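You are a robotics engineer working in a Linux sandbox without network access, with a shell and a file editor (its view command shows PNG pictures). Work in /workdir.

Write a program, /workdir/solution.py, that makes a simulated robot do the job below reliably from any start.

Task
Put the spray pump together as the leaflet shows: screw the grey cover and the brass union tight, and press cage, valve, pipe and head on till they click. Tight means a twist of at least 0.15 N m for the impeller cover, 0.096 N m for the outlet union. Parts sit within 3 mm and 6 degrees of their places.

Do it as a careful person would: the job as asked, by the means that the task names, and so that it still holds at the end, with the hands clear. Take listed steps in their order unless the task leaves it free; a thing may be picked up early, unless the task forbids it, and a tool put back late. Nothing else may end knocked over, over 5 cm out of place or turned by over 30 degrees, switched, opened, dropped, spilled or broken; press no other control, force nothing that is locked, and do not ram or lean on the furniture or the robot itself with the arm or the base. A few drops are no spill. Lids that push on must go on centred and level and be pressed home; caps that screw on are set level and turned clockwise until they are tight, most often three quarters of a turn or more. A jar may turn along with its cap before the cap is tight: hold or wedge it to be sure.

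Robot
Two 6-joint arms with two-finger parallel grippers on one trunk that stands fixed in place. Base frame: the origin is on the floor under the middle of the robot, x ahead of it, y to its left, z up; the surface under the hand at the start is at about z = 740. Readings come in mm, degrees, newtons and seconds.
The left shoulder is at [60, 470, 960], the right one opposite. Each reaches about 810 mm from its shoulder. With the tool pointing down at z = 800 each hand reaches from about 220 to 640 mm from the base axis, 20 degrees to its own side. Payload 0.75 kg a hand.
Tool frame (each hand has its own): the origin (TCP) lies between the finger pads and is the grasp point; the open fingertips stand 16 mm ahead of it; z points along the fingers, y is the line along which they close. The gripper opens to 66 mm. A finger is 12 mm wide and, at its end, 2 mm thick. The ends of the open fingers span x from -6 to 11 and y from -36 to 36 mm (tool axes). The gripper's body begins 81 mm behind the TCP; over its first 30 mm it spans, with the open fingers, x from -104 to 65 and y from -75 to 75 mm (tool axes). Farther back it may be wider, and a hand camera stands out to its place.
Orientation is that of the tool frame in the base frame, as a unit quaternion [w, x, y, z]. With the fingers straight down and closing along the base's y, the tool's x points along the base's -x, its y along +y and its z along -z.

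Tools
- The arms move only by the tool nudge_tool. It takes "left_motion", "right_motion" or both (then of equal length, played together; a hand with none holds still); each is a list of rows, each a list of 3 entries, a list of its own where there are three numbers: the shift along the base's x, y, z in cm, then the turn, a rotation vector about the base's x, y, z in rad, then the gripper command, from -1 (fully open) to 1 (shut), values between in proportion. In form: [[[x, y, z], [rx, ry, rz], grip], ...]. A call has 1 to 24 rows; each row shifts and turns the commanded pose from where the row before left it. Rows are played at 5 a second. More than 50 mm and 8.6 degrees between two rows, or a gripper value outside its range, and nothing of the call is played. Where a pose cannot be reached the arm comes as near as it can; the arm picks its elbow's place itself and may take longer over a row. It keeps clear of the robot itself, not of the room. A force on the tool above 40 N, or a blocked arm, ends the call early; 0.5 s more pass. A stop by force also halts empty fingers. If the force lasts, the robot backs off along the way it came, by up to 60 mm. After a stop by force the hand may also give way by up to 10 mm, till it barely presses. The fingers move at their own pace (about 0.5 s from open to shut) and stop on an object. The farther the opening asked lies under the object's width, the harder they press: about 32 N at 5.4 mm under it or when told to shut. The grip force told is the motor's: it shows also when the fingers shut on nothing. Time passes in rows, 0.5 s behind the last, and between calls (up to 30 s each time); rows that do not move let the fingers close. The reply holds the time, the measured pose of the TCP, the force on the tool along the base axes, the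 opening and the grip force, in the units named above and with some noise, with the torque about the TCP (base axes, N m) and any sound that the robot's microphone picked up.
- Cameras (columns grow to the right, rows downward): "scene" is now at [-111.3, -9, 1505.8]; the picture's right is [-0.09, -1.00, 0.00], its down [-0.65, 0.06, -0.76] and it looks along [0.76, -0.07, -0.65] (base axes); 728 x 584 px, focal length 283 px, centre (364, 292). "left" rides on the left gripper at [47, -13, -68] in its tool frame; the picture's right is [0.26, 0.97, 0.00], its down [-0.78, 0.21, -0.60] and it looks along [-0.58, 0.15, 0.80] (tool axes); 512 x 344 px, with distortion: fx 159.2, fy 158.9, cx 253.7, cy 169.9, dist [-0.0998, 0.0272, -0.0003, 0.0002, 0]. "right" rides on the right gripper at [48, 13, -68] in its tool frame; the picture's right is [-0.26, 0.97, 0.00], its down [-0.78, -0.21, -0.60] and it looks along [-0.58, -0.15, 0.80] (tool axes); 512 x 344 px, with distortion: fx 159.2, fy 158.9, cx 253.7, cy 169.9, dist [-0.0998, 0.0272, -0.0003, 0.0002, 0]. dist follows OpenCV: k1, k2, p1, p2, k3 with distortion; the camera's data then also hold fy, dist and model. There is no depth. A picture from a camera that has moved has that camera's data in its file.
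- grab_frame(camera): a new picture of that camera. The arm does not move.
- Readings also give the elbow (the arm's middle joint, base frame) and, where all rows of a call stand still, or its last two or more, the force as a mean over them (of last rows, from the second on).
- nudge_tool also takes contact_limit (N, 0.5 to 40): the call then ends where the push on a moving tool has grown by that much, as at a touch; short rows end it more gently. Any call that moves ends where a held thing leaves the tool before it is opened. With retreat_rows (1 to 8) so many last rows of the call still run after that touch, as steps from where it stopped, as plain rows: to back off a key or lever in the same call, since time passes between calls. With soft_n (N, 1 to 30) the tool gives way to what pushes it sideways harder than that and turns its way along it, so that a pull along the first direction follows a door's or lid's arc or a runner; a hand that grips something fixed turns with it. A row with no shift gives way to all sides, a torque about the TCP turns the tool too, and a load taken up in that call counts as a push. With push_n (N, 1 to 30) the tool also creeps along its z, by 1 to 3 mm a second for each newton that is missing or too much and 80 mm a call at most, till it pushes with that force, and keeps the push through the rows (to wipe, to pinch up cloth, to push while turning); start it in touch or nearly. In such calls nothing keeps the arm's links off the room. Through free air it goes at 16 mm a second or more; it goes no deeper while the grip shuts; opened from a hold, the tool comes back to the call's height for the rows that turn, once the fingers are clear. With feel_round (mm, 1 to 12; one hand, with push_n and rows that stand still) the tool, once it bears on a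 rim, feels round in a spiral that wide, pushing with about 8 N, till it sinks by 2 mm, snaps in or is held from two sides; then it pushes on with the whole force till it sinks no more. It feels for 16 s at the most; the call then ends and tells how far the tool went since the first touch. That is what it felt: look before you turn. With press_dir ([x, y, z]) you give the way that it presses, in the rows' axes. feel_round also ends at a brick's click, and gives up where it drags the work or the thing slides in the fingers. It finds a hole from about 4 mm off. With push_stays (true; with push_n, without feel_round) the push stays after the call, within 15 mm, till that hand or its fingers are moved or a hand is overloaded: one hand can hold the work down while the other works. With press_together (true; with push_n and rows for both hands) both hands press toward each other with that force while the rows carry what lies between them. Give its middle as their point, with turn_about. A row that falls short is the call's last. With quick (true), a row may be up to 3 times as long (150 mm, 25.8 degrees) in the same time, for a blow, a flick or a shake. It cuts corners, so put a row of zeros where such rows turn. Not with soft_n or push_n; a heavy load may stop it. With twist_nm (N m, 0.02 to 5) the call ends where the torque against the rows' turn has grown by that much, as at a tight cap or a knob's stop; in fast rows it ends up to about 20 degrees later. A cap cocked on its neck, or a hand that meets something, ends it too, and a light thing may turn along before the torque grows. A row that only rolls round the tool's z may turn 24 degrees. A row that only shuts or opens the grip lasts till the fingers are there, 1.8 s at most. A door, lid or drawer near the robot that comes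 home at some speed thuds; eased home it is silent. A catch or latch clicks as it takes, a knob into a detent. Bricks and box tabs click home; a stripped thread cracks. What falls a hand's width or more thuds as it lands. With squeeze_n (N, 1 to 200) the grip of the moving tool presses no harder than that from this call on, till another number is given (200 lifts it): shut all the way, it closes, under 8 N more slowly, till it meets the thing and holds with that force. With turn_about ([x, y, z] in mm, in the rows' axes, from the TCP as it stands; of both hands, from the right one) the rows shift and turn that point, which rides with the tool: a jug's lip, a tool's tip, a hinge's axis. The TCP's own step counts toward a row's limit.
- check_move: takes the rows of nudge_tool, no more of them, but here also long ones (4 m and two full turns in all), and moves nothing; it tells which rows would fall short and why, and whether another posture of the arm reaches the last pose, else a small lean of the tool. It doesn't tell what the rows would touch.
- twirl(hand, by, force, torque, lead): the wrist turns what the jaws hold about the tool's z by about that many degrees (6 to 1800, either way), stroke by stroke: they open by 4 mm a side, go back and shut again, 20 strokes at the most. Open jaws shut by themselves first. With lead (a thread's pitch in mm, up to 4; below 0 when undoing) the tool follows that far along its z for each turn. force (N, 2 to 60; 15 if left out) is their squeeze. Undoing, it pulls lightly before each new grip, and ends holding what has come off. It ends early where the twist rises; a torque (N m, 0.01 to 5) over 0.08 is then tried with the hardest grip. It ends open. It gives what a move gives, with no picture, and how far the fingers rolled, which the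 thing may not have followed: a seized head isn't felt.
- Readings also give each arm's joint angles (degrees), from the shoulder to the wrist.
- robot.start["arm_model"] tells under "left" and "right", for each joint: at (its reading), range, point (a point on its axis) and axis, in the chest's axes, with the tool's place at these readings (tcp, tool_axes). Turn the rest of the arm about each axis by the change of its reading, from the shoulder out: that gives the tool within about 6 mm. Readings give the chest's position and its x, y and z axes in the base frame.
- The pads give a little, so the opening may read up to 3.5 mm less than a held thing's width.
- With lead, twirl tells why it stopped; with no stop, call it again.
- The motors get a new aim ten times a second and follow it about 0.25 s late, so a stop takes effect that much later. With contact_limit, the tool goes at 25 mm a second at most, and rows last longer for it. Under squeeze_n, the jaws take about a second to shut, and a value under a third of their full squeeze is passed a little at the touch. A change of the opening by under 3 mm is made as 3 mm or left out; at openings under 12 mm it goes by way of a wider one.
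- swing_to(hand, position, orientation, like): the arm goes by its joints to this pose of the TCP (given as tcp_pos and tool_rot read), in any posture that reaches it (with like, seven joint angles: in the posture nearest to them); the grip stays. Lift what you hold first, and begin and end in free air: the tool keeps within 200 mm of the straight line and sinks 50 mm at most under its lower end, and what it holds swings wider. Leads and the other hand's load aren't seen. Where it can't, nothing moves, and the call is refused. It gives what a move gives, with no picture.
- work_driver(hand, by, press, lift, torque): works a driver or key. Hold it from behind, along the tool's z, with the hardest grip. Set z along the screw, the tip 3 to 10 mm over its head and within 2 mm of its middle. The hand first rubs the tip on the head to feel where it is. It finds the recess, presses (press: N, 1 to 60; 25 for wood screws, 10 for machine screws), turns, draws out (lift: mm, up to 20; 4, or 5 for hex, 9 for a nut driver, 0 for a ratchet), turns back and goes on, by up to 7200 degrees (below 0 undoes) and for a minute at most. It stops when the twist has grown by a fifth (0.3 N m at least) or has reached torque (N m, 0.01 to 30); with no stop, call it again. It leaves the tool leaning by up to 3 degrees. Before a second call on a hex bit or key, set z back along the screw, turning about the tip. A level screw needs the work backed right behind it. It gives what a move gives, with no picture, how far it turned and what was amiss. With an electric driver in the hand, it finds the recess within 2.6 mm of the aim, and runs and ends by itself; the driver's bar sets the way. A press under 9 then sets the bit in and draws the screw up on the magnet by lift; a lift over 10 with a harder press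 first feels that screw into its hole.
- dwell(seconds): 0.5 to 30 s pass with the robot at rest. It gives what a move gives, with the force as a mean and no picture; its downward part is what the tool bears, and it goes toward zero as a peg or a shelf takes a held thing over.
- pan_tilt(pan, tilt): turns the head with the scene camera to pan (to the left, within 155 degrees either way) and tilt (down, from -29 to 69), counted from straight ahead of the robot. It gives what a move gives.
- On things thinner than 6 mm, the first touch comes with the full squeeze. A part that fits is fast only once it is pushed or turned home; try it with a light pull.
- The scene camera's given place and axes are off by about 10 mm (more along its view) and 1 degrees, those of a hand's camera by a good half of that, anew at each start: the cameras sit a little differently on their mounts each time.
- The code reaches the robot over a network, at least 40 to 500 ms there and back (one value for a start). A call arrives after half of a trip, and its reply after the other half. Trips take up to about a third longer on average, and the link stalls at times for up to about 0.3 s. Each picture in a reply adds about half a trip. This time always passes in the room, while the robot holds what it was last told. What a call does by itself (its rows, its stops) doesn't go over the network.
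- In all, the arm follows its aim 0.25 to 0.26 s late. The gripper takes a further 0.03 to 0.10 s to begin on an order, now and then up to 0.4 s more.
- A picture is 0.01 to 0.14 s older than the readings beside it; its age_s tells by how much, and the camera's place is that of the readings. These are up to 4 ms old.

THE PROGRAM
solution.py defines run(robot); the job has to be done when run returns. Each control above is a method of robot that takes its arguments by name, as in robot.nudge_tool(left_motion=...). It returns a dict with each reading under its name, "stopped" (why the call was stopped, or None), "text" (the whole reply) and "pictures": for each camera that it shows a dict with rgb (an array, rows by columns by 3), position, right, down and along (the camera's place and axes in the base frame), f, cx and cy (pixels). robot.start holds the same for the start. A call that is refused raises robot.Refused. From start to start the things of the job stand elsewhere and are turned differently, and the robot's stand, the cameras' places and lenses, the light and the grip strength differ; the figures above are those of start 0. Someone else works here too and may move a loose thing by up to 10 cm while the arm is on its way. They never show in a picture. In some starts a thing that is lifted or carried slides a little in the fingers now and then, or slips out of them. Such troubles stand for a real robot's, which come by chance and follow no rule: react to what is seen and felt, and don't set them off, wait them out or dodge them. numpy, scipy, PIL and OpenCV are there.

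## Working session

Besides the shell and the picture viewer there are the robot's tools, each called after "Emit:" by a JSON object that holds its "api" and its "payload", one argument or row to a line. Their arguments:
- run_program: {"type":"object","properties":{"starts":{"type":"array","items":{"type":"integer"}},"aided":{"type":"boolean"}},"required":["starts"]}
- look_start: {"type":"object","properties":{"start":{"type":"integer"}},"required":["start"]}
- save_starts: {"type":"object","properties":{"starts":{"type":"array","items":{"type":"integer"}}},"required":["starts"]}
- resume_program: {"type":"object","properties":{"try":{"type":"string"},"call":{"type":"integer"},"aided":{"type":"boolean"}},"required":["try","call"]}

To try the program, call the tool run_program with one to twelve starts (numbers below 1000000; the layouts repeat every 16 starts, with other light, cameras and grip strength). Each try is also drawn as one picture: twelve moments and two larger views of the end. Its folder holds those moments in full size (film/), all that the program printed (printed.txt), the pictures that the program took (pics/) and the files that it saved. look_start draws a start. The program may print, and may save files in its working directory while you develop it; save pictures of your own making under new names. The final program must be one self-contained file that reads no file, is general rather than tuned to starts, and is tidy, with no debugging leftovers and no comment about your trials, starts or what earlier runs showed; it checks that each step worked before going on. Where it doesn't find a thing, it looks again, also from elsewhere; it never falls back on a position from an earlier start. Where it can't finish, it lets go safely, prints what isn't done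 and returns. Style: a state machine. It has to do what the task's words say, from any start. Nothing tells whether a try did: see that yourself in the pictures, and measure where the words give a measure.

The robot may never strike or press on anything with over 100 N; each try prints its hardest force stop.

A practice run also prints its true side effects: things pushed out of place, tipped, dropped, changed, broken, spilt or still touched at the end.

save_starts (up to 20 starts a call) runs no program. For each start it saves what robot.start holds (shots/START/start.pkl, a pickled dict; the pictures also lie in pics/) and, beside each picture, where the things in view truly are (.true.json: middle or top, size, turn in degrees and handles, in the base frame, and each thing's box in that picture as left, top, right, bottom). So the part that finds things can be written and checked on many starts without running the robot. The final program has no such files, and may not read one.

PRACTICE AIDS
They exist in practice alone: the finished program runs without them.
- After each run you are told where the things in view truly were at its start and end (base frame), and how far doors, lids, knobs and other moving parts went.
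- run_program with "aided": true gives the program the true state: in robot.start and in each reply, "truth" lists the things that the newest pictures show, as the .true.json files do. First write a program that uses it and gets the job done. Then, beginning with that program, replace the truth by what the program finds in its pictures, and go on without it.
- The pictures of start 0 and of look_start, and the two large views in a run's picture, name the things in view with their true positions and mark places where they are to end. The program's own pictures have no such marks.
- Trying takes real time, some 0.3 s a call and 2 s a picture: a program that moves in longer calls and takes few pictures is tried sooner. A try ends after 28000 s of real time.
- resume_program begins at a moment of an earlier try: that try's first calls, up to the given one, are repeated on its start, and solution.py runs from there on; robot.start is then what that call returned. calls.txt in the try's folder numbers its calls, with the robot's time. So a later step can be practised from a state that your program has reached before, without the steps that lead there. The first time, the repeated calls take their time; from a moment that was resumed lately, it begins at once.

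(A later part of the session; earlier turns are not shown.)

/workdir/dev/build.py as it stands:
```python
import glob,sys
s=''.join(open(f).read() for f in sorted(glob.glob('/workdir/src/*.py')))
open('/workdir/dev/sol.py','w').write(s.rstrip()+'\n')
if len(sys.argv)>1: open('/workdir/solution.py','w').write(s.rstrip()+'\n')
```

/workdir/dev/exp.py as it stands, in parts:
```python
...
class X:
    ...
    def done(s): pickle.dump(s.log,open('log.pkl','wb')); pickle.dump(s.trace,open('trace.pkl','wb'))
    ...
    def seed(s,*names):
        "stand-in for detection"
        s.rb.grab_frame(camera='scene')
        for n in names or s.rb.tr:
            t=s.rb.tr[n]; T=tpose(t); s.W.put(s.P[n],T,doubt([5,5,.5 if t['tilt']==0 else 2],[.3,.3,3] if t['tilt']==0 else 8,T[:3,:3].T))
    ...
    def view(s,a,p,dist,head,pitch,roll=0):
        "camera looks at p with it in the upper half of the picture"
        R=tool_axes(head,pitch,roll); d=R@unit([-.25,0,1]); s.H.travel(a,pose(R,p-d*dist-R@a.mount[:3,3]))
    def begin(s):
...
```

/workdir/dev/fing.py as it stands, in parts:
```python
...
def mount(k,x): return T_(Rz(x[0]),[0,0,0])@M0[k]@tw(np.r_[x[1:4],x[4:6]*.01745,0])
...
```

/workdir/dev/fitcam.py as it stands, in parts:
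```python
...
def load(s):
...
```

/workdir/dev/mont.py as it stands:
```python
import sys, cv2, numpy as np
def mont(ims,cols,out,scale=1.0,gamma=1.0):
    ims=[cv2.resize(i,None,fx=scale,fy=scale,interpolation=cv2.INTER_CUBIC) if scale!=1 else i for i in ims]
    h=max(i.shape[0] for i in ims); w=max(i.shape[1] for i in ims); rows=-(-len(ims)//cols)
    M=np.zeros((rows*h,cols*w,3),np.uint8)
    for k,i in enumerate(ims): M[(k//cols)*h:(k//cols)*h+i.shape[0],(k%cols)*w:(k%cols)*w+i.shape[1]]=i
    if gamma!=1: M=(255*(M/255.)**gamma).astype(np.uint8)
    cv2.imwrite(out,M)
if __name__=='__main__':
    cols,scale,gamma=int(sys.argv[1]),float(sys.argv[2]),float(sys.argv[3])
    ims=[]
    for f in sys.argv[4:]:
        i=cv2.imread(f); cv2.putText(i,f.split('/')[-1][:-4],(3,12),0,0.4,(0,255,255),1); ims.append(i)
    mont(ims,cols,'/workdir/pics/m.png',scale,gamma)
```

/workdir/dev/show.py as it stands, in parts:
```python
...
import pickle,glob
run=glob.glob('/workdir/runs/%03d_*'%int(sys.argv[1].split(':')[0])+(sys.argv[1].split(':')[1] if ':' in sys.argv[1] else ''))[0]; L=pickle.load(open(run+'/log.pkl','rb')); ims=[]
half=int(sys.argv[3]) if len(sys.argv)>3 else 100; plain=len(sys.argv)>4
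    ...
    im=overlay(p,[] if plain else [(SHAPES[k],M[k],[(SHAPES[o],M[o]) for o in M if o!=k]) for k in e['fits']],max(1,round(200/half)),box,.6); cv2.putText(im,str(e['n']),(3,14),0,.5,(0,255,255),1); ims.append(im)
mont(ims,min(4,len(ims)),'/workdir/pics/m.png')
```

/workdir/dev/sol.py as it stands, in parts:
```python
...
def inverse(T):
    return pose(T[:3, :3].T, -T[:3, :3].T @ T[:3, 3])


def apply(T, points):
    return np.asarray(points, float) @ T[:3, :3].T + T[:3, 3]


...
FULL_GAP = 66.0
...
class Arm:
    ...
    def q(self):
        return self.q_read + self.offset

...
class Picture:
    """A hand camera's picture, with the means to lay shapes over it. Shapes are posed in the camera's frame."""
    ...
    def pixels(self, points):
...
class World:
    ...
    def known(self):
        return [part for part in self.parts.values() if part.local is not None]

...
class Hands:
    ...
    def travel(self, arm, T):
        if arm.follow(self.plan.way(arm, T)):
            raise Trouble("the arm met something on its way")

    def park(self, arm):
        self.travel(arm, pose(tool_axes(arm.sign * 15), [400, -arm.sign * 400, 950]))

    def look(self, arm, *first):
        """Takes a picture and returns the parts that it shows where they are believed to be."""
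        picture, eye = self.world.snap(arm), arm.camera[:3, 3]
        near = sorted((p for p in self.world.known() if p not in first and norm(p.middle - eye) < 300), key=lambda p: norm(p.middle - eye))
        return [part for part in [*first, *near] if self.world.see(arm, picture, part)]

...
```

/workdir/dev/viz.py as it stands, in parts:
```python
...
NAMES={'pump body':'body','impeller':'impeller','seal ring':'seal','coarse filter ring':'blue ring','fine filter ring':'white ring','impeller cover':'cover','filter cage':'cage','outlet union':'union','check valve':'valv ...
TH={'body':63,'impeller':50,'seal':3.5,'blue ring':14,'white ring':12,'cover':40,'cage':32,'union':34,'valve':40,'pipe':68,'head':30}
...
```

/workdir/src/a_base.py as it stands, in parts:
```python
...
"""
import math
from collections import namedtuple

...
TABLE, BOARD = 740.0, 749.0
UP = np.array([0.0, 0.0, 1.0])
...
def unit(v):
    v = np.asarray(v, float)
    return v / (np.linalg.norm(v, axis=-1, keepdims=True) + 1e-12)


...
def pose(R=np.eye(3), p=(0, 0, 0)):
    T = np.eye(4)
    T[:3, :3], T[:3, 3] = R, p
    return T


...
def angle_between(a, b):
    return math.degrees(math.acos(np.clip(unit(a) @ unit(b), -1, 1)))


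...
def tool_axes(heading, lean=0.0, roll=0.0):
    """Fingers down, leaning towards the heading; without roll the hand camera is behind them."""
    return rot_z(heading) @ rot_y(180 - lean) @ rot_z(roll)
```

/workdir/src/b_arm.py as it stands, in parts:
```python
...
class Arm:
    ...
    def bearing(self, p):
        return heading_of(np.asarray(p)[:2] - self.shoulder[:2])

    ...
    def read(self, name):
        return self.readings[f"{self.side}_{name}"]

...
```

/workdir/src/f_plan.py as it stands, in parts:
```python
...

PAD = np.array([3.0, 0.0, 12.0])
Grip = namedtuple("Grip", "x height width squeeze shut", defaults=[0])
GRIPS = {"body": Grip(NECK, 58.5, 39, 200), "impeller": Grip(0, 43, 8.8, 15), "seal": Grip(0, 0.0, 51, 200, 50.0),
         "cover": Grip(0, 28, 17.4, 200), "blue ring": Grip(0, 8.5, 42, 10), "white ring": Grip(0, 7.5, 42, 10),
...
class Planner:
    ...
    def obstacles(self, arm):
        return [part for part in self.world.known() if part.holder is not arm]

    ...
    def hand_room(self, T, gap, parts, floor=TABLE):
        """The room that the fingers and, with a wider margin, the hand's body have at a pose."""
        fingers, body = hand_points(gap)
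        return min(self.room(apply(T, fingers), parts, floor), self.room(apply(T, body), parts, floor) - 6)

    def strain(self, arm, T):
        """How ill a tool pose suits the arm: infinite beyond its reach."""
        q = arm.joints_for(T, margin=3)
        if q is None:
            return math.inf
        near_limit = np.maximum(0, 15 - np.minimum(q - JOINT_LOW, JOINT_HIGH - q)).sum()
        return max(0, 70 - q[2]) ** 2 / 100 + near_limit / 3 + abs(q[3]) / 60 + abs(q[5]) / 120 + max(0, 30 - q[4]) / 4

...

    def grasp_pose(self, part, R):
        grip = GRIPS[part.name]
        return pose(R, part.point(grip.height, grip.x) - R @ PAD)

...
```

Emit:
{"api": "resume_program", "payload": {
  "try": "042_start3",
  "call": 803,
  "aided": true
}}

```text
start 3: the program ran to its end; ended at 1137 s after 168 calls; force stops 0; side effects: none; picture: runs/044_start3/film.png
truly, at the start (base frame, mm): pump body middle [593.0, -45.0, 771.0], turned 16.0 degrees; impeller middle [481.0, 110.0, 774.0], turned -2.0 degrees; seal ring middle [517.0, 186.0, 763.0], turned -90.0 degrees; coarse filter ring middle [592.0, 68.0, 756.0], turned -97.0 degrees; fine filter ring middle [579.0, 202.0, 755.0], turned 101.0 degrees; impeller cover middle [517.0, 269.0, 769.0], turned -90.0 degrees; filter cage middle [596.0, 285.0, 765.0], turned -59.0 degrees; outlet union middle [547.0, -190.0, 762.0], turned 162.0 degrees; check valve middle [498.0, -337.0, 753.0], turned 158.0 degrees; riser pipe middle [597.0, -211.0, 783.0], turned -90.0 degrees; spray head middle [557.0, -314.0, 764.0], turned 59.0 degrees; folded yellow t-shirt middle [570.0, 776.0, 750.0], turned -91.0 degrees; riser board middle [559.0, -249.0, 750.0], turned -90.0 degrees
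truly, at the end (base frame, mm): pump body middle [293.0, 0.0, 771.0], turned -82.0 degrees; impeller cover middle [290.0, 22.0, 815.0], turned -118.0 degrees; filter cage middle [290.0, 22.0, 824.0], turned -113.0 degrees; outlet union middle [299.0, -42.0, 804.0], turned -126.0 degrees; check valve middle [299.0, -42.0, 829.0], turned -118.0 degrees; riser pipe middle [299.0, -42.0, 871.0], turned -59.0 degrees; spray head middle [299.0, -42.0, 909.0], turned 110.0 degrees; filter board middle [558.0, 187.0, 752.0], turned -90.0 degrees; riser board middle [559.0, -249.0, 750.0], turned -90.0 degrees
1 gap 15.6 pad in part [ 0.6  0.4 43.7] axis [ -9.1   1.2 -56.2] pipe 0.83/60/0.5
[850] hover True pipe true[  0.7   0.9 114. ] tilt 1 yaw -60.0 est[ -0.5   0.6 112.8] 1 pipe 0.85/60/0.4 body 0.73/117/0.5 valv 0.53/55/1.1 unio 0.61/27/0.1 cage 0.93/37/0.3 cove 0.64/31/0.2 seal 0.74/18/0.1
CHECKPOINT pipehover 851
on False pipe true[ 0.7 -0.1 99. ] tilt 1 yaw -60.0 est[-0.4  0.2 97.6] 1
6 [1.3, 1.7, 8.1]   true[ 0.7  0.9 98. ] tilt 1 yaw -60.0 est[-0.5  0.2 97.1] 1
10 [-0.5, 1.4, 10.6]   true[ 0.7  0.9 98. ] tilt 0 yaw -60.0 est[-0.2  0.9 96.7] 0
14 [1.3, 0.6, 14.0]   true[ 0.7  0.9 98. ] tilt 0 yaw -60.0 est[-0.3  1.  96.6] 0
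18 [1.0, 0.1, 17.7]   true[ 0.7  0.9 98. ] tilt 0 yaw -60.0 est[-0.3  1.  96.6] 0
22 [1.3, 1.7, 19.8] heard: snap  true[ 0.7  0.9 97. ] tilt 0 yaw -60.0 est[ 0.1  0.3 95.7] 0
[-3.6, -5.6, -2.2]
pipe true[-0.   0.8 97. ] tilt 0 yaw -59.0 est[-0.2  0.2 96. ] 1 pipe 0.91/76/0.5 body 0.76/117/1.5 valv 0.64/53/0.7 unio 0.65/27/0.3 cage 0.75/57/0.8 cove 0.75/37/0.1 seal 0.70/17/0.3 rel 23 z 97 tilt 0 body [293.0, 0.0] -82
CHECKPOINT pipein 876
[898] took head tcp [ 561.9 -314.7  785.1] F [0.4 1.2 1.5] Mz -0.01 gap 36.4  cost 0.0 slant 1 pad in part [ 1.   0.3 24.4] head 0.82/38/0.6
   lifted True [556.0, -314.0, 802.0] 0 gap 36.4 pad in part [ 1.   0.3 24.4] axis [  0.4  -0.8 -57. ] head 0.78/38/0.2
[919] hover False head true[  2.    3.8 169. ] tilt 2 yaw 110.0 est[  1.2   3.7 167.8] 2 head 0.92/38/0.1 body 0.80/117/1.4 pipe 0.64/48/0.7 valv 0.68/48/0.5 cage 0.82/27/0.1 unio 0.72/25/0.2 cove 0.48/23/0.2 seal 0.64/17/0.1
CHECKPOINT headhover 920
on False head true[  1.    2.8 163. ] tilt 1 yaw 110.0 est[  0.8   2.5 161.8] 2
6 [-1.8, -1.2, 2.4]   true[  1.    1.8 163. ] tilt 1 yaw 110.0 est[  0.7   2.3 161.7] 2
10 [1.0, 0.6, 9.5]   true[ -0.    0.8 161. ] tilt 1 yaw 110.0 est[ -0.2   0.8 160.1] 2
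14 [0.7, 2.4, 13.5]   true[ -1.   -0.2 159. ] tilt 0 yaw 110.0 est[ -0.7   0.2 157.6] 2
18 [0.5, -0.1, 16.2]   true[ -0.    0.8 158. ] tilt 1 yaw 110.0 est[ -0.4   0.5 156.8] 2
22 [1.3, 1.7, 21.4]   true[ -0.    0.8 158. ] tilt 1 yaw 110.0 est[  0.    0.5 156. ] 2
26 [0.7, -1.6, 21.5] heard: snap  true[ -0.   -0.2 154. ] tilt 1 yaw 110.0 est[ -0.3   0.1 151.8] 2
[-2.1, -2.2, 1.4]
head true[ -0.    0.8 154. ] tilt 0 yaw 110.0 est[ -0.6   0.2 153.1] 1 head 0.82/51/0.4 body 0.83/109/0.7 pipe 0.54/13/0.5 valv 0.63/43/1.0 cage 0.91/33/0.4 unio 0.76/25/0.2 cove 0.48/18/0.1 seal 0.71/14/0.2 rel -168 z 153 tilt 0 body [293.0, 0.0] -82
CHECKPOINT headin 971
```

```bash
cd /workdir; head -14 runs/044_start3/printed.txt | cut -c1-200
ls runs/044_start3/film
```

```text
6 [1.8, 1.4, 5.3]   true[ 0.7 -0.1 77. ] tilt 2 yaw -118.0 est[ 0.6 -0.9 77.7] 0
10 [-0.9, -1.0, 7.9]   true[ 0.7 -0.1 75. ] tilt 1 yaw -118.0 est[ 0.3 -0.5 75.5] 1
14 [2.1, 1.2, 13.4]   true[ 0.7 -0.1 74. ] tilt 1 yaw -118.0 est[ 0.3 -0.6 74.7] 1
18 [0.2, -0.5, 18.6]   true[ 0.7 -0.1 74. ] tilt 1 yaw -118.0 est[ 0.5 -0.6 73.9] 1
22 [1.8, 2.4, 20.5]   true[ 0.7 -0.1 73. ] tilt 1 yaw -118.0 est[ 0.4 -0.6 73.6] 1
26 [-0.8, 0.1, 23.0] heard: snap  true[-0.3 -0.1 69. ] tilt 0 yaw -118.0 est[ 0.1 -0.3 69.2] 1
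[-2.0, -1.9, -2.0]
valve true[ 0.7  0.9 69. ] tilt 0 yaw -118.0 est[ 2.1 -1.1 72.4] 1 valv 0.72/82/1.3 body 0.86/110/1.4 unio 0.68/28/0.3 cage 0.84/66/0.7 cove 0.70/20/0.1 rel -35 z 69 tilt 0 body [292.0, 0.0] -83
CHECKPOINT valvein 820
[844] took pipe tcp [ 599.6 -211.2  805.2] F [3.1 0.9 2.5] Mz 0.0 gap 15.6  cost 5.0 slant 10 pad in part [ 0.5  0.4 44. ] pipe 0.79/60/0.4
   lifted True [599.0, -210.0, 823.0] 1 gap 15.6 pad in part [ 0.6  0.4 43.7] axis [ -9.1   1.2 -56.2] pipe 0.83/60/0.5
[850] hover True pipe true[  0.7   0.9 114. ] tilt 1 yaw -60.0 est[ -0.5   0.6 112.8] 1 pipe 0.85/60/0.4 body 0.73/117/0.5 valv 0.53/55/1.1 unio 0.61/27/0.1 cage 0.93/37/0.3 cove 0.64/31/0.2 seal 0.74
CHECKPOINT pipehover 851
on False pipe true[ 0.7 -0.1 99. ] tilt 1 yaw -60.0 est[-0.4  0.2 97.6] 1
00_954s.png
01_954s.png
02_1006s.png
03_1006s.png
04_1006s.png
05_1062s.png
06_1062s.png
07_1119s.png
08_1119s.png
09_1119s.png
10_1137s.png
11_1137s.png
```

View /workdir/runs/044_start3/film.png

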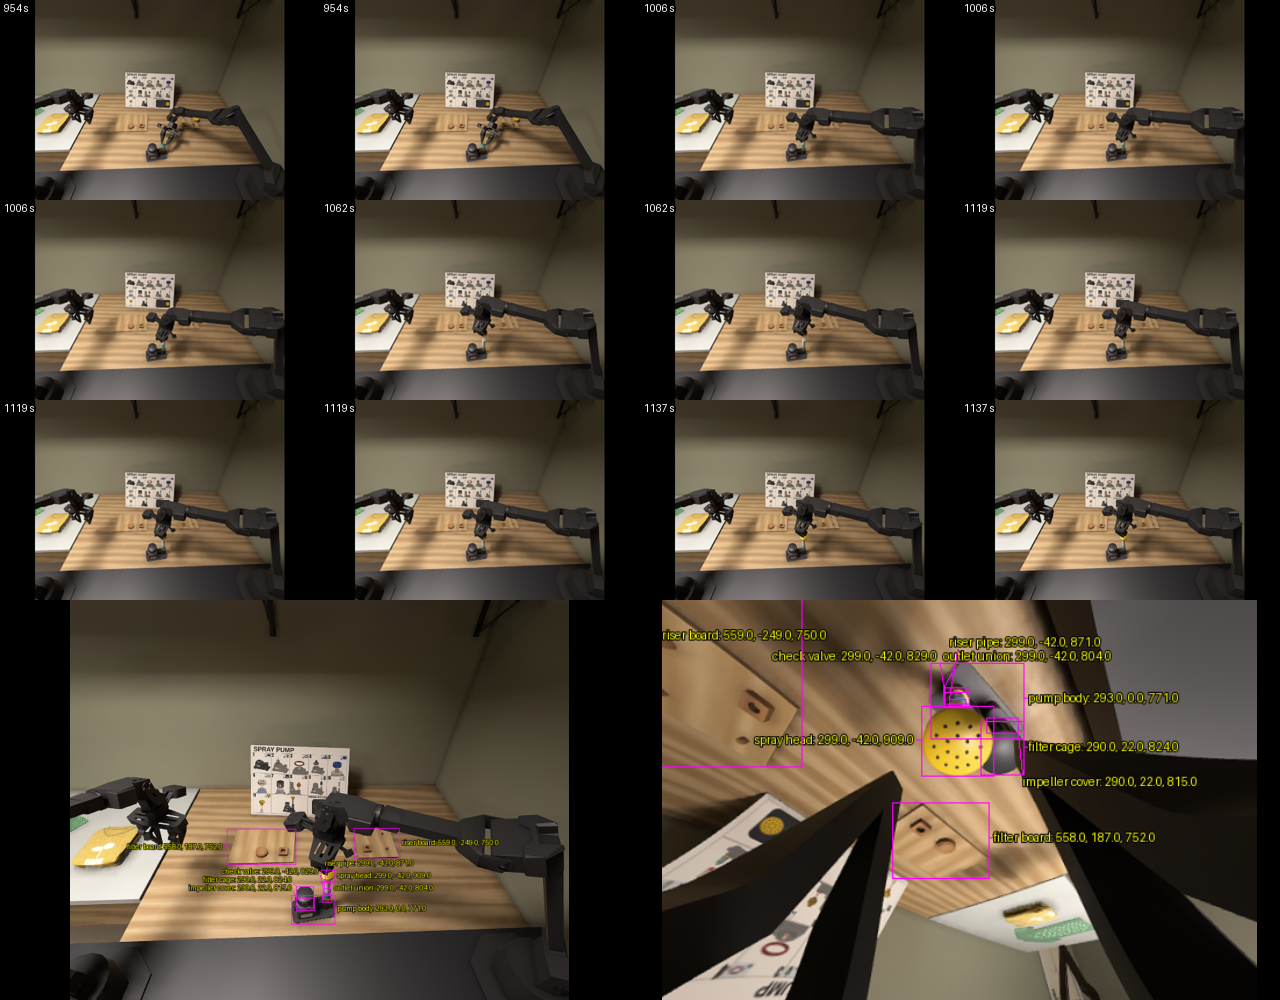

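```bash
cd /workdir/dev; cat > t.py <<'EOF'
from viz import *
import json,glob
for k in range(16):
    T={}
    for f in glob.glob(f'/workdir/shots/{k}/pics/*.true.json'):
        d=json.load(open(f)); d=d if isinstance(d,list) else d.get('things',d)
        for t in d: T[NAMES.get(t['name'],t['name'])]=t
    print(k,' '.join('%s(%d,%d%s)'%(n[:4] if n in TH else n[:3]+'B',*T[n]['centre'][:2],',t%d'%T[n]['tilt'] if T[n].get('tilt') else (',y%d'%T[n]['yaw'] if 'board' in n else '')) for n in [*TH,'filter board','riser board'] if n in T),[n for n in T if n not in TH and 'board' not in n])
EOF
python3 t.py
```

```text
0 body(536,-64) impe(560,102) seal(527,204) blue(634,140) whit(611,206) cove(500,301) cage(627,303) unio(509,-301,t80) valv(522,-140,t90) pipe(598,-219) head(579,-268) filB(569,205,y-88) risB(557,-253,y-96) ['folded yellow t-shirt']
1 body(547,-74) impe(515,83) seal(523,199) blue(650,70,t18) whit(634,195) cove(540,310) cage(625,272) unio(535,-162,t100) valv(510,-345,t90) pipe(597,-211) head(562,-307) ['folded yellow t-shirt']
2 body(534,-98) impe(450,46,t75) seal(517,186) blue(590,167) whit(462,111,t17) cove(466,287,t16) cage(583,266) unio(502,-256,t90) valv(492,-316,t90) pipe(591,-215) head(591,-319) filB(559,186,y-90) risB(555,-255,y-87) []
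3 body(593,-45) impe(481,110) seal(517,186) blue(592,68) whit(579,202) cove(517,269) cage(596,285) unio(547,-190,t90) valv(498,-337,t83) pipe(597,-211) head(557,-314) risB(559,-249,y-90) ['folded yellow t-shirt']
4 body(550,-69) impe(507,121) seal(515,201) blue(590,112) whit(582,199) cove(531,312) cage(642,265) unio(549,-229,t90) valv(412,-280,t90) pipe(590,-194) head(622,-296) filB(557,196,y-96) risB(552,-232,y-89) []
5 body(601,-80) impe(546,102) seal(517,186) blue(592,169) whit(475,100) cove(517,269) cage(614,287) unio(642,-219,t90) valv(564,-266,t90) pipe(592,-220) head(572,-318) filB(559,186,y-90) risB(556,-260,y-87) ['folded yellow t-shirt', 'pump leaflet']
6 body(525,-106) impe(465,91) seal(517,186) blue(573,91) whit(622,160) cove(517,269) cage(601,269) unio(568,-203,t90) valv(552,-263,t90) pipe(603,-214) head(720,-198,t180) filB(559,186,y-90) risB(563,-250,y-93) []
7 body(509,-32) impe(485,84) seal(516,181) blue(639,80) whit(600,178) cove(508,258) cage(625,290) unio(499,-187,t90) valv(509,-246,t90) pipe(607,-217) head(570,-268) ['folded yellow t-shirt']
8 body(594,-25) impe(486,113) seal(515,197) blue(639,135) whit(629,207) cove(528,302) cage(630,295) unio(498,-261,t90) valv(536,-143,t90) pipe(597,-211) head(567,-306) filB(557,199,y-87) risB(559,-249,y-90) []
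9 body(525,-53) impe(503,116) seal(511,195) blue(637,111,t20) whit(576,187) cove(479,281) cage(637,315,t13) unio(502,-252,t90) valv(615,-303,t90) pipe(606,-234) head(561,-302) filB(553,191,y-96) risB(559,-261,y-106) []
10 body(538,-60) impe(529,112) seal(534,219) blue(607,134) whit(626,246) cove(489,297) cage(603,315) unio(508,-173,t90) valv(494,-331,t90) pipe(601,-220) head(580,-312) filB(576,226,y-80) risB(565,-260,y-87) []
11 body(587,-41) impe(546,79) seal(509,177) blue(631,65) whit(630,198) cove(505,260) cage(587,290) unio(608,-240,t90) valv(633,-317,t115) pipe(585,-196) head(486,-166) filB(551,179,y-87) risB(556,-241,y-78) []
12 body(509,-56) impe(557,130) seal(517,186) blue(625,163) whit(653,267,t19) cove(466,280,t19) cage(573,277) unio(420,-415,t90) valv(552,-189,t90) pipe(597,-211) head(538,-314) filB(559,186,y-90) risB(559,-249,y-90) []
13 body(574,-93) impe(503,54) seal(505,133) blue(603,27) whit(637,111,t23) cove(472,245,t17) cage(608,262,t16) unio(551,-312,t90) valv(472,-400,t90) pipe(596,-263) head(642,-381) filB(547,132,y-92) risB(556,-300,y-92) []
14 body(599,-57) impe(550,103) seal(515,186) blue(636,88) whit(596,208) cove(475,259) cage(645,295,t15) unio(550,-264,t90) valv(544,-302,t90) pipe(590,-219) head(603,-278) filB(557,188,y-87) risB(551,-256,y-91) []
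15 body(559,-48) impe(553,112) seal(517,186) blue(622,155) whit(465,90,t19) cove(497,320,t15) cage(605,304) unio(553,-210,t90) valv(468,-244,t83) pipe(591,-211) head(506,-289) ['folded yellow t-shirt']
```

```bash
cd /workdir; python3 - <<'EOF'
s=open('/workdir/src/f_plan.py').read()
s=s.replace('''    def grasp_pose(self, part, R):''','''    def views(self, arm, target, distance, count):
        """Tool poses from which the hand camera has a point in clear sight, from sides that differ."""
        found, chosen = [], []
        for turn, lean, roll in itertools.product((-40, 0, 40), (-15, 0, 15, 30, 45), (-70, 0, 70)):
            R = tool_axes(arm.bearing(target) + turn, lean, roll)
            T = pose(R, target - R @ (SIGHT * distance + arm.mount[:3, 3]))
            cost = self.strain(arm, T) + angle_between(R @ SIGHT, -UP) / 15
            if cost < math.inf and self.hand_room(T, FULL_GAP, self.obstacles(arm), TABLE + 25) > 12:
                found.append((cost, T))
        for _ in range(min(count, len(found))):
            chosen.append(min(found, key=lambda view: view[0] + sum(
                max(0, 40 - angle_between(view[1][:3, :3] @ SIGHT, T[:3, :3] @ SIGHT)) / 5 for T in chosen))[1])
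        return chosen

    def grasp_pose(self, part, R):''')
s=s.replace("PAD = np.array([3.0, 0.0, 12.0])\n","PAD = np.array([3.0, 0.0, 12.0])\nSIGHT = unit([-0.3, 0.0, 1.0])\n")
open('/workdir/src/f_plan.py','w').write(s)
s=open('/workdir/src/a_base.py').read()
s=s.replace("import math\n","import itertools\nimport math\n")
open('/workdir/src/a_base.py','w').write(s)
EOF
python3 dev/build.py
cat > solution.py <<'EOF'
import sys; sys.path.insert(0,'/workdir/dev')
from exp import *
import io,contextlib
def run(robot):
    x=X(robot); R,L,H,P=x.R,x.L,x.H,x.P
    try:
        with contextlib.redirect_stdout(io.StringIO()): x.begin()
        for a,names in ((R,('body','union','valve','pipe','head')),(L,('impeller','seal','cover','cage','white ring','blue ring'))):
            for n in names:
                p=P[n]
                if p.local is None: x.seed(n)
                for T in H.plan.views(a,p.middle,165,2): H.travel(a,T); H.look(a,p); x.log[-1]['target']=n
            H.park(a)
    finally:
        for e in x.log: e['final']={q.name:q.pose for q in x.W.known()}; e['truths']=x.rb.tr
        x.done()
EOF
```

```text
(no output)
```

Emit:
{"api": "run_program", "payload": {
  "starts": [16,17,18,22,25,27,29,31],
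  "aided": true
}}

```text
start 16: the program ran to its end; ended at 171 s after 74 calls; force stops 0; side effects: none; picture: runs/045_start16/film.png
truly, at the start (base frame, mm): pump body middle [536.0, -64.0, 771.0], turned 121.0 degrees; impeller middle [560.0, 102.0, 774.0], turned 70.0 degrees; seal ring middle [527.0, 204.0, 763.0], turned -88.0 degrees; coarse filter ring middle [634.0, 140.0, 756.0], turned -131.0 degrees; fine filter ring middle [611.0, 206.0, 755.0], turned -88.0 degrees; impeller cover middle [500.0, 301.0, 769.0], turned 106.0 degrees; filter cage middle [627.0, 303.0, 765.0], turned 150.0 degrees; outlet union middle [509.0, -301.0, 763.0], turned 124.0 degrees; check valve middle [522.0, -140.0, 751.0], turned 80.0 degrees; riser pipe middle [598.0, -219.0, 783.0], turned -96.0 degrees; spray head middle [579.0, -268.0, 764.0], turned -51.0 degrees; filter board middle [569.0, 205.0, 752.0], turned -88.0 degrees
truly, at the end (base frame, mm): pump body middle [536.0, -64.0, 771.0], turned 121.0 degrees; impeller middle [560.0, 102.0, 774.0], turned 70.0 degrees; seal ring middle [527.0, 204.0, 763.0], turned -88.0 degrees; coarse filter ring middle [634.0, 140.0, 756.0], turned -131.0 degrees; fine filter ring middle [611.0, 206.0, 755.0], turned -88.0 degrees; impeller cover middle [500.0, 301.0, 769.0], turned 106.0 degrees; filter cage middle [627.0, 303.0, 765.0], turned 150.0 degrees; outlet union middle [509.0, -301.0, 763.0], turned 124.0 degrees; check valve middle [522.0, -140.0, 751.0], turned 80.0 degrees; riser pipe middle [598.0, -219.0, 783.0], turned -96.0 degrees; spray head middle [579.0, -268.0, 764.0], turned -51.0 degrees; riser board middle [557.0, -253.0, 750.0], turned -96.0 degrees; filter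 board middle [569.0, 205.0, 752.0], turned -88.0 degrees

start 17: the program ran to its end; ended at 148 s after 73 calls; force stops 0; side effects: none; picture: runs/045_start17/film.png
truly, at the start (base frame, mm): pump body middle [547.0, -74.0, 771.0], turned -175.0 degrees; impeller middle [515.0, 83.0, 774.0], turned 177.0 degrees; seal ring middle [523.0, 199.0, 763.0], turned -94.0 degrees; coarse filter ring middle [650.0, 70.0, 753.0], turned 165.0 degrees; fine filter ring middle [634.0, 195.0, 755.0], turned 24.0 degrees; impeller cover middle [540.0, 310.0, 769.0], turned 59.0 degrees; filter cage middle [625.0, 272.0, 765.0], turned -77.0 degrees; outlet union middle [535.0, -162.0, 753.0], turned 172.0 degrees; check valve middle [510.0, -345.0, 751.0], turned -75.0 degrees; riser pipe middle [597.0, -211.0, 783.0], turned -90.0 degrees; spray head middle [562.0, -307.0, 764.0], turned -83.0 degrees; filter board middle [565.0, 196.0, 752.0], turned -94.0 degrees; riser board middle [559.0, -249.0, 750.0], turned -90.0 degrees
truly, at the end (base frame, mm): pump body middle [547.0, -74.0, 771.0], turned -175.0 degrees; impeller middle [515.0, 83.0, 774.0], turned 177.0 degrees; seal ring middle [523.0, 199.0, 763.0], turned -94.0 degrees; coarse filter ring middle [650.0, 70.0, 753.0], turned 165.0 degrees; fine filter ring middle [634.0, 195.0, 755.0], turned 24.0 degrees; impeller cover middle [540.0, 310.0, 769.0], turned 59.0 degrees; filter cage middle [625.0, 272.0, 765.0], turned -77.0 degrees; outlet union middle [535.0, -162.0, 753.0], turned 172.0 degrees; check valve middle [510.0, -345.0, 751.0], turned -75.0 degrees; riser pipe middle [597.0, -211.0, 783.0], turned -90.0 degrees; spray head middle [562.0, -307.0, 764.0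], turned -83.0 degrees; riser board middle [559.0, -249.0, 750.0], turned -90.0 degrees; filter board middle [565.0, 196.0, 752.0], turned -94.0 degrees

start 18: the program ran to its end; ended at 140 s after 74 calls; force stops 0; side effects: none; picture: runs/045_start18/film.png
truly, at the start (base frame, mm): pump body middle [534.0, -98.0, 771.0], turned -13.0 degrees; impeller middle [450.0, 46.0, 754.0], turned -44.0 degrees; seal ring middle [517.0, 186.0, 763.0], turned -90.0 degrees; coarse filter ring middle [590.0, 167.0, 756.0], turned 61.0 degrees; fine filter ring middle [462.0, 111.0, 752.0], turned 84.0 degrees; impeller cover middle [466.0, 287.0, 767.0], turned 172.0 degrees; filter cage middle [583.0, 266.0, 765.0], turned 172.0 degrees; outlet union middle [502.0, -256.0, 762.0], turned -158.0 degrees; check valve middle [492.0, -316.0, 760.0], turned -91.0 degrees; riser pipe middle [591.0, -215.0, 783.0], turned -87.0 degrees; spray head middle [591.0, -319.0, 764.0], turned 89.0 degrees; filter board middle [559.0, 186.0, 752.0], turned -90.0 degrees; riser board middle [555.0, -255.0, 750.0], turned -87.0 degrees
truly, at the end (base frame, mm): pump body middle [534.0, -98.0, 771.0], turned -13.0 degrees; impeller middle [450.0, 46.0, 754.0], turned -44.0 degrees; seal ring middle [517.0, 186.0, 763.0], turned -90.0 degrees; coarse filter ring middle [590.0, 167.0, 756.0], turned 61.0 degrees; fine filter ring middle [462.0, 111.0, 752.0], turned 84.0 degrees; impeller cover middle [466.0, 287.0, 767.0], turned 172.0 degrees; filter cage middle [583.0, 266.0, 765.0], turned 172.0 degrees; outlet union middle [502.0, -256.0, 762.0], turned -158.0 degrees; check valve middle [492.0, -316.0, 760.0], turned -91.0 degrees; riser pipe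 middle [591.0, -215.0, 783.0], turned -87.0 degrees; spray head middle [591.0, -319.0, 764.0], turned 89.0 degrees; riser board middle [555.0, -255.0, 750.0], turned -87.0 degrees; filter board middle [559.0, 186.0, 752.0], turned -90.0 degrees

start 22: the program ran to its end; ended at 133 s after 73 calls; force stops 0; side effects: none; picture: runs/045_start22/film.png
truly, at the start (base frame, mm): pump body middle [525.0, -106.0, 771.0], turned 170.0 degrees; impeller middle [465.0, 91.0, 765.0], turned 176.0 degrees; seal ring middle [517.0, 186.0, 763.0], turned -90.0 degrees; coarse filter ring middle [573.0, 91.0, 756.0], turned -132.0 degrees; fine filter ring middle [622.0, 160.0, 755.0], turned 80.0 degrees; impeller cover middle [517.0, 269.0, 769.0], turned -90.0 degrees; filter cage middle [601.0, 269.0, 765.0], turned -90.0 degrees; outlet union middle [568.0, -203.0, 762.0], turned -3.0 degrees; check valve middle [552.0, -263.0, 760.0], turned 13.0 degrees; riser pipe middle [603.0, -214.0, 783.0], turned -93.0 degrees; spray head middle [720.0, -198.0, 755.0], turned 107.0 degrees; filter board middle [559.0, 186.0, 752.0], turned -90.0 degrees; riser board middle [563.0, -250.0, 750.0], turned -93.0 degrees
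truly, at the end (base frame, mm): pump body middle [525.0, -106.0, 771.0], turned 170.0 degrees; impeller middle [465.0, 91.0, 765.0], turned 176.0 degrees; seal ring middle [517.0, 186.0, 763.0], turned -90.0 degrees; coarse filter ring middle [573.0, 91.0, 756.0], turned -132.0 degrees; fine filter ring middle [622.0, 160.0, 755.0], turned 80.0 degrees; impeller cover middle [517.0, 269.0, 769.0], turned -90.0 degrees; filter cage middle [601.0, 269.0, 765.0], turned -90.0 degrees; outlet union middle [568.0, -203.0, 762.0], turned -3.0 degrees; check valve middle [552.0, -263.0, 760.0], turned 13.0 degrees; riser pipe middle [603.0, -214.0, 783.0], turned -93.0 degrees; spray head middle [720.0, -198.0, 755.0], turned 107.0 degrees; riser board middle [563.0, -250.0, 750.0], turned -93.0 degrees; filter board middle [559.0, 186.0, 752.0], turned -90.0 degrees

start 25: the program ran to its end; ended at 139 s after 71 calls; force stops 0; side effects: none; picture: runs/045_start25/film.png
truly, at the start (base frame, mm): pump body middle [525.0, -53.0, 771.0], turned 122.0 degrees; impeller middle [503.0, 116.0, 774.0], turned -96.0 degrees; seal ring middle [511.0, 195.0, 763.0], turned -96.0 degrees; coarse filter ring middle [637.0, 111.0, 754.0], turned -110.0 degrees; fine filter ring middle [576.0, 187.0, 755.0], turned 38.0 degrees; impeller cover middle [479.0, 281.0, 769.0], turned -169.0 degrees; filter cage middle [637.0, 315.0, 761.0], turned -110.0 degrees; outlet union middle [502.0, -252.0, 762.0], turned -136.0 degrees; check valve middle [615.0, -303.0, 760.0], turned -3.0 degrees; riser pipe middle [606.0, -234.0, 783.0], turned -106.0 degrees; spray head middle [561.0, -302.0, 764.0], turned 112.0 degrees; filter board middle [553.0,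 191.0, 752.0], turned -96.0 degrees; riser board middle [559.0, -261.0, 750.0], turned -106.0 degrees
truly, at the end (base frame, mm): pump body middle [525.0, -53.0, 771.0], turned 122.0 degrees; impeller middle [503.0, 116.0, 774.0], turned -96.0 degrees; seal ring middle [511.0, 195.0, 763.0], turned -96.0 degrees; coarse filter ring middle [637.0, 111.0, 754.0], turned -110.0 degrees; fine filter ring middle [576.0, 187.0, 755.0], turned 38.0 degrees; impeller cover middle [479.0, 281.0, 769.0], turned -169.0 degrees; filter cage middle [637.0, 315.0, 761.0], turned -110.0 degrees; outlet union middle [502.0, -252.0, 762.0], turned -136.0 degrees; check valve middle [615.0, -303.0, 760.0], turned -3.0 degrees; riser pipe middle [606.0, -234.0, 783.0], turned -106.0 degrees; spray head middle [561.0, -302.0, 764.0], turned 112.0 degrees; riser board middle [559.0, -261.0, 750.0], turned -106.0 degrees; filter board middle [553.0, 191.0, 752.0], turned -96.0 degrees

start 27: the program ran to its end; ended at 137 s after 73 calls; force stops 0; side effects: none; picture: runs/045_start27/film.png
truly, at the start (base frame, mm): pump body middle [588.0, -41.0, 771.0], turned -39.0 degrees; impeller middle [546.0, 79.0, 774.0], turned 28.0 degrees; seal ring middle [509.0, 178.0, 763.0], turned -87.0 degrees; coarse filter ring middle [631.0, 65.0, 756.0], turned 171.0 degrees; fine filter ring middle [630.0, 199.0, 755.0], turned -1.0 degrees; impeller cover middle [505.0, 260.0, 769.0], turned -87.0 degrees; filter cage middle [586.0, 291.0, 765.0], turned 32.0 degrees; outlet union middle [608.0, -239.0, 762.0], turned -89.0 degrees; check valve middle [633.0, -317.0, 753.0], turned 3.0 degrees; riser pipe middle [585.0, -196.0, 783.0], turned -78.0 degrees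; spray head middle [486.0, -166.0, 755.0], turned -80.0 degrees; filter board middle [551.0, 180.0, 752.0], turned -87.0 degrees; riser board middle [556.0, -241.0, 750.0], turned -78.0 degrees
truly, at the end (base frame, mm): pump body middle [588.0, -41.0, 771.0], turned -39.0 degrees; impeller middle [546.0, 79.0, 774.0], turned 28.0 degrees; seal ring middle [509.0, 178.0, 763.0], turned -87.0 degrees; coarse filter ring middle [631.0, 65.0, 756.0], turned 171.0 degrees; fine filter ring middle [630.0, 199.0, 755.0], turned -1.0 degrees; impeller cover middle [505.0, 260.0, 769.0], turned -87.0 degrees; filter cage middle [586.0, 291.0, 765.0], turned 32.0 degrees; outlet union middle [608.0, -239.0, 762.0], turned -89.0 degrees; check valve middle [633.0, -317.0, 753.0], turned 3.0 degrees; riser pipe middle [585.0, -196.0, 783.0], turned -78.0 degrees; spray head middle [486.0, -166.0, 755.0], turned -80.0 degrees; riser board middle [556.0, -241.0, 750.0], turned -78.0 degrees; filter board middle [551.0, 180.0, 752.0], turned -87.0 degrees

start 29: the program ran to its end; ended at 128 s after 73 calls; force stops 0; side effects: none; picture: runs/045_start29/film.png
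truly, at the start (base frame, mm): pump body middle [574.0, -93.0, 771.0], turned 66.0 degrees; impeller middle [503.0, 54.0, 774.0], turned -92.0 degrees; seal ring middle [505.0, 133.0, 763.0], turned -92.0 degrees; coarse filter ring middle [603.0, 27.0, 756.0], turned -178.0 degrees; fine filter ring middle [637.0, 111.0, 753.0], turned 89.0 degrees; impeller cover middle [472.0, 245.0, 767.0], turned 17.0 degrees; filter cage middle [608.0, 262.0, 762.0], turned 158.0 degrees; outlet union middle [551.0, -312.0, 762.0], turned 155.0 degrees; check valve middle [472.0, -400.0, 751.0], turned 93.0 degrees; riser pipe middle [596.0, -263.0, 783.0], turned -92.0 degrees; spray head middle [642.0, -381.0, 755.0], turned -16.0 degrees; filter board middle [547.0, 132.0, 752.0], turned -92.0 degrees; riser board middle [556.0, -300.0, 750.0], turned -92.0 degrees
truly, at the end (base frame, mm): pump body middle [574.0, -93.0, 771.0], turned 66.0 degrees; impeller middle [503.0, 54.0, 774.0], turned -92.0 degrees; seal ring middle [505.0, 133.0, 763.0], turned -92.0 degrees; coarse filter ring middle [603.0, 27.0, 756.0], turned -178.0 degrees; fine filter ring middle [637.0, 111.0, 753.0], turned 89.0 degrees; impeller cover middle [472.0, 245.0, 767.0], turned 17.0 degrees; filter cage middle [608.0, 262.0, 762.0], turned 158.0 degrees; outlet union middle [551.0, -312.0, 762.0], turned 155.0 degrees; check valve middle [472.0, -400.0, 751.0], turned 93.0 degrees; riser pipe middle [596.0, -263.0, 783.0], turned -92.0 degrees; spray head middle [642.0, -381.0, 755.0], turned -16.0 degrees; riser board middle [556.0, -300.0, 750.0], turned -92.0 degrees; filter board middle [547.0, 132.0, 752.0], turned -92.0 degrees; folded yellow t-shirt middle [570.0, 726.0, 750.0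], turned -91.0 degrees

start 31: the program ran to its end; ended at 158 s after 73 calls; force stops 0; side effects: none; picture: runs/045_start31/film.png
truly, at the start (base frame, mm): pump body middle [559.0, -48.0, 771.0], turned 131.0 degrees; impeller middle [553.0, 112.0, 774.0], turned 179.0 degrees; seal ring middle [517.0, 186.0, 763.0], turned -90.0 degrees; coarse filter ring middle [622.0, 155.0, 756.0], turned 169.0 degrees; fine filter ring middle [465.0, 90.0, 752.0], turned 20.0 degrees; impeller cover middle [497.0, 320.0, 766.0], turned -139.0 degrees; filter cage middle [605.0, 304.0, 765.0], turned -28.0 degrees; outlet union middle [553.0, -210.0, 762.0], turned 165.0 degrees; check valve middle [468.0, -244.0, 753.0], turned 90.0 degrees; riser pipe middle [591.0, -211.0, 783.0], turned -82.0 degrees; spray head middle [506.0, -289.0, 764.0], turned 56.0 degrees
truly, at the end (base frame, mm): pump body middle [559.0, -48.0, 771.0], turned 131.0 degrees; impeller middle [586.0, 170.0, 763.0], turned 156.0 degrees; seal ring middle [517.0, 186.0, 763.0], turned -90.0 degrees; coarse filter ring middle [622.0, 155.0, 756.0], turned 169.0 degrees; fine filter ring middle [465.0, 90.0, 752.0], turned 20.0 degrees; impeller cover middle [497.0, 320.0, 766.0], turned -139.0 degrees; filter cage middle [605.0, 304.0, 765.0], turned -28.0 degrees; outlet union middle [553.0, -210.0, 762.0], turned 165.0 degrees; check valve middle [468.0, -244.0, 753.0], turned 90.0 degrees; riser pipe middle [591.0, -211.0, 783.0], turned -82.0 degrees; spray head middle [506.0, -289.0, 764.0], turned 56.0 degrees; riser board middle [558.0, -254.0, 750.0], turned -82.0 degrees; filter board middle [559.0, 186.0, 752.0], turned -90.0 degrees
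```

```bash
cd /workdir/dev
cat > t.py <<'EOF'
from viz import *
import pickle,glob
ims=[]
for r in sorted(glob.glob('/workdir/runs/045_*')):
    L=pickle.load(open(r+'/log.pkl','rb'))
    for k in (4,7): ims.append(L[k]['shot']['rgb'][:260,60:460,::-1].copy()); cv2.putText(ims[-1],r[-2:],(3,14),0,.5,(0,255,255),1)
mont(ims,4,'/workdir/pics/m.png')
EOF
python3 t.py
```

```text
(no output)
```

View /workdir/pics/m.png

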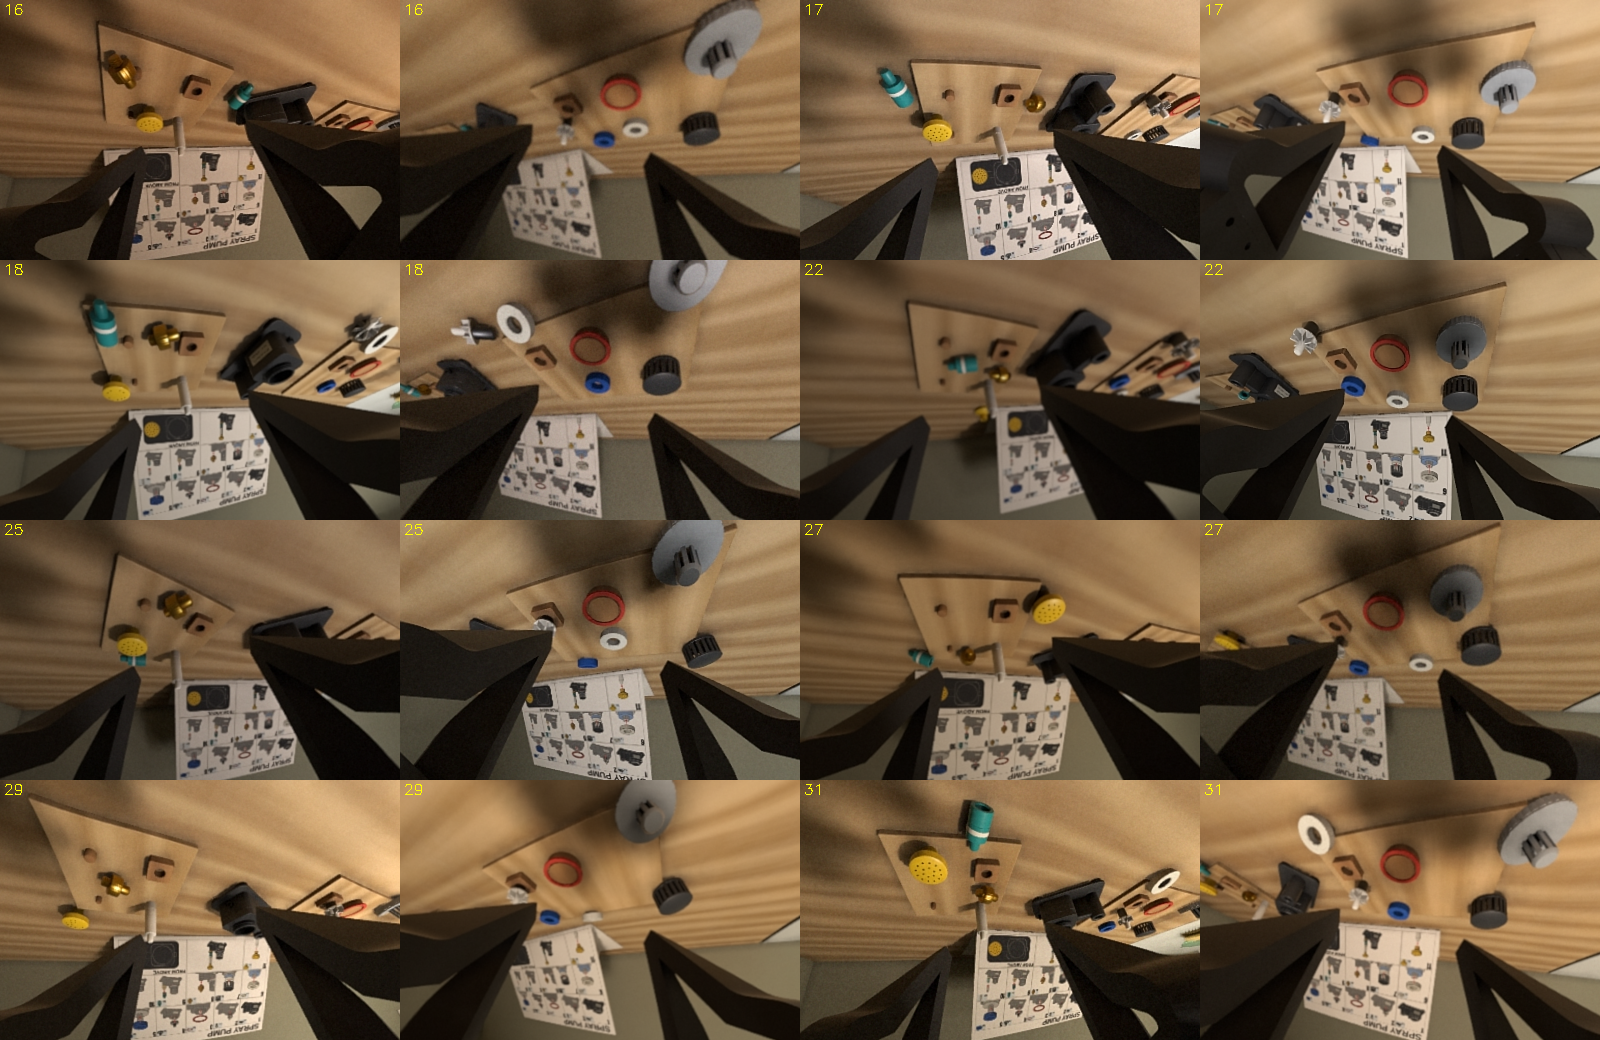

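```bash
cd /workdir/dev; cat > t.py <<'EOF'
from viz import *
import pickle,glob
ims=[]
for r in sorted(glob.glob('/workdir/runs/045_*')):
    L=pickle.load(open(r+'/log.pkl','rb')); seen=set()
    for e in L:
        n=e.get('target')
        if n and n not in seen:
            seen.add(n); p=Picture(e['shot']); c=p.pixels(apply(inverse(e['cam']),apply(e['final'][n],[0,0,TH[n]/2]))).astype(int)
            im=cv2.getRectSubPix(e['shot']['rgb'][:,:,::-1].copy(),(96,96),(float(c[0]),float(c[1]))); im=cv2.resize(im,None,fx=1.5,fy=1.5,interpolation=cv2.INTER_CUBIC)
            cv2.putText(im,'%s %.2f'%(r[-2:],e['fits'][n][1]),(3,12),0,.4,(0,255,255),1); ims.append(im)
mont(ims,11,'/workdir/pics/m.png')
EOF
python3 t.py
```

```text
(no output)
```

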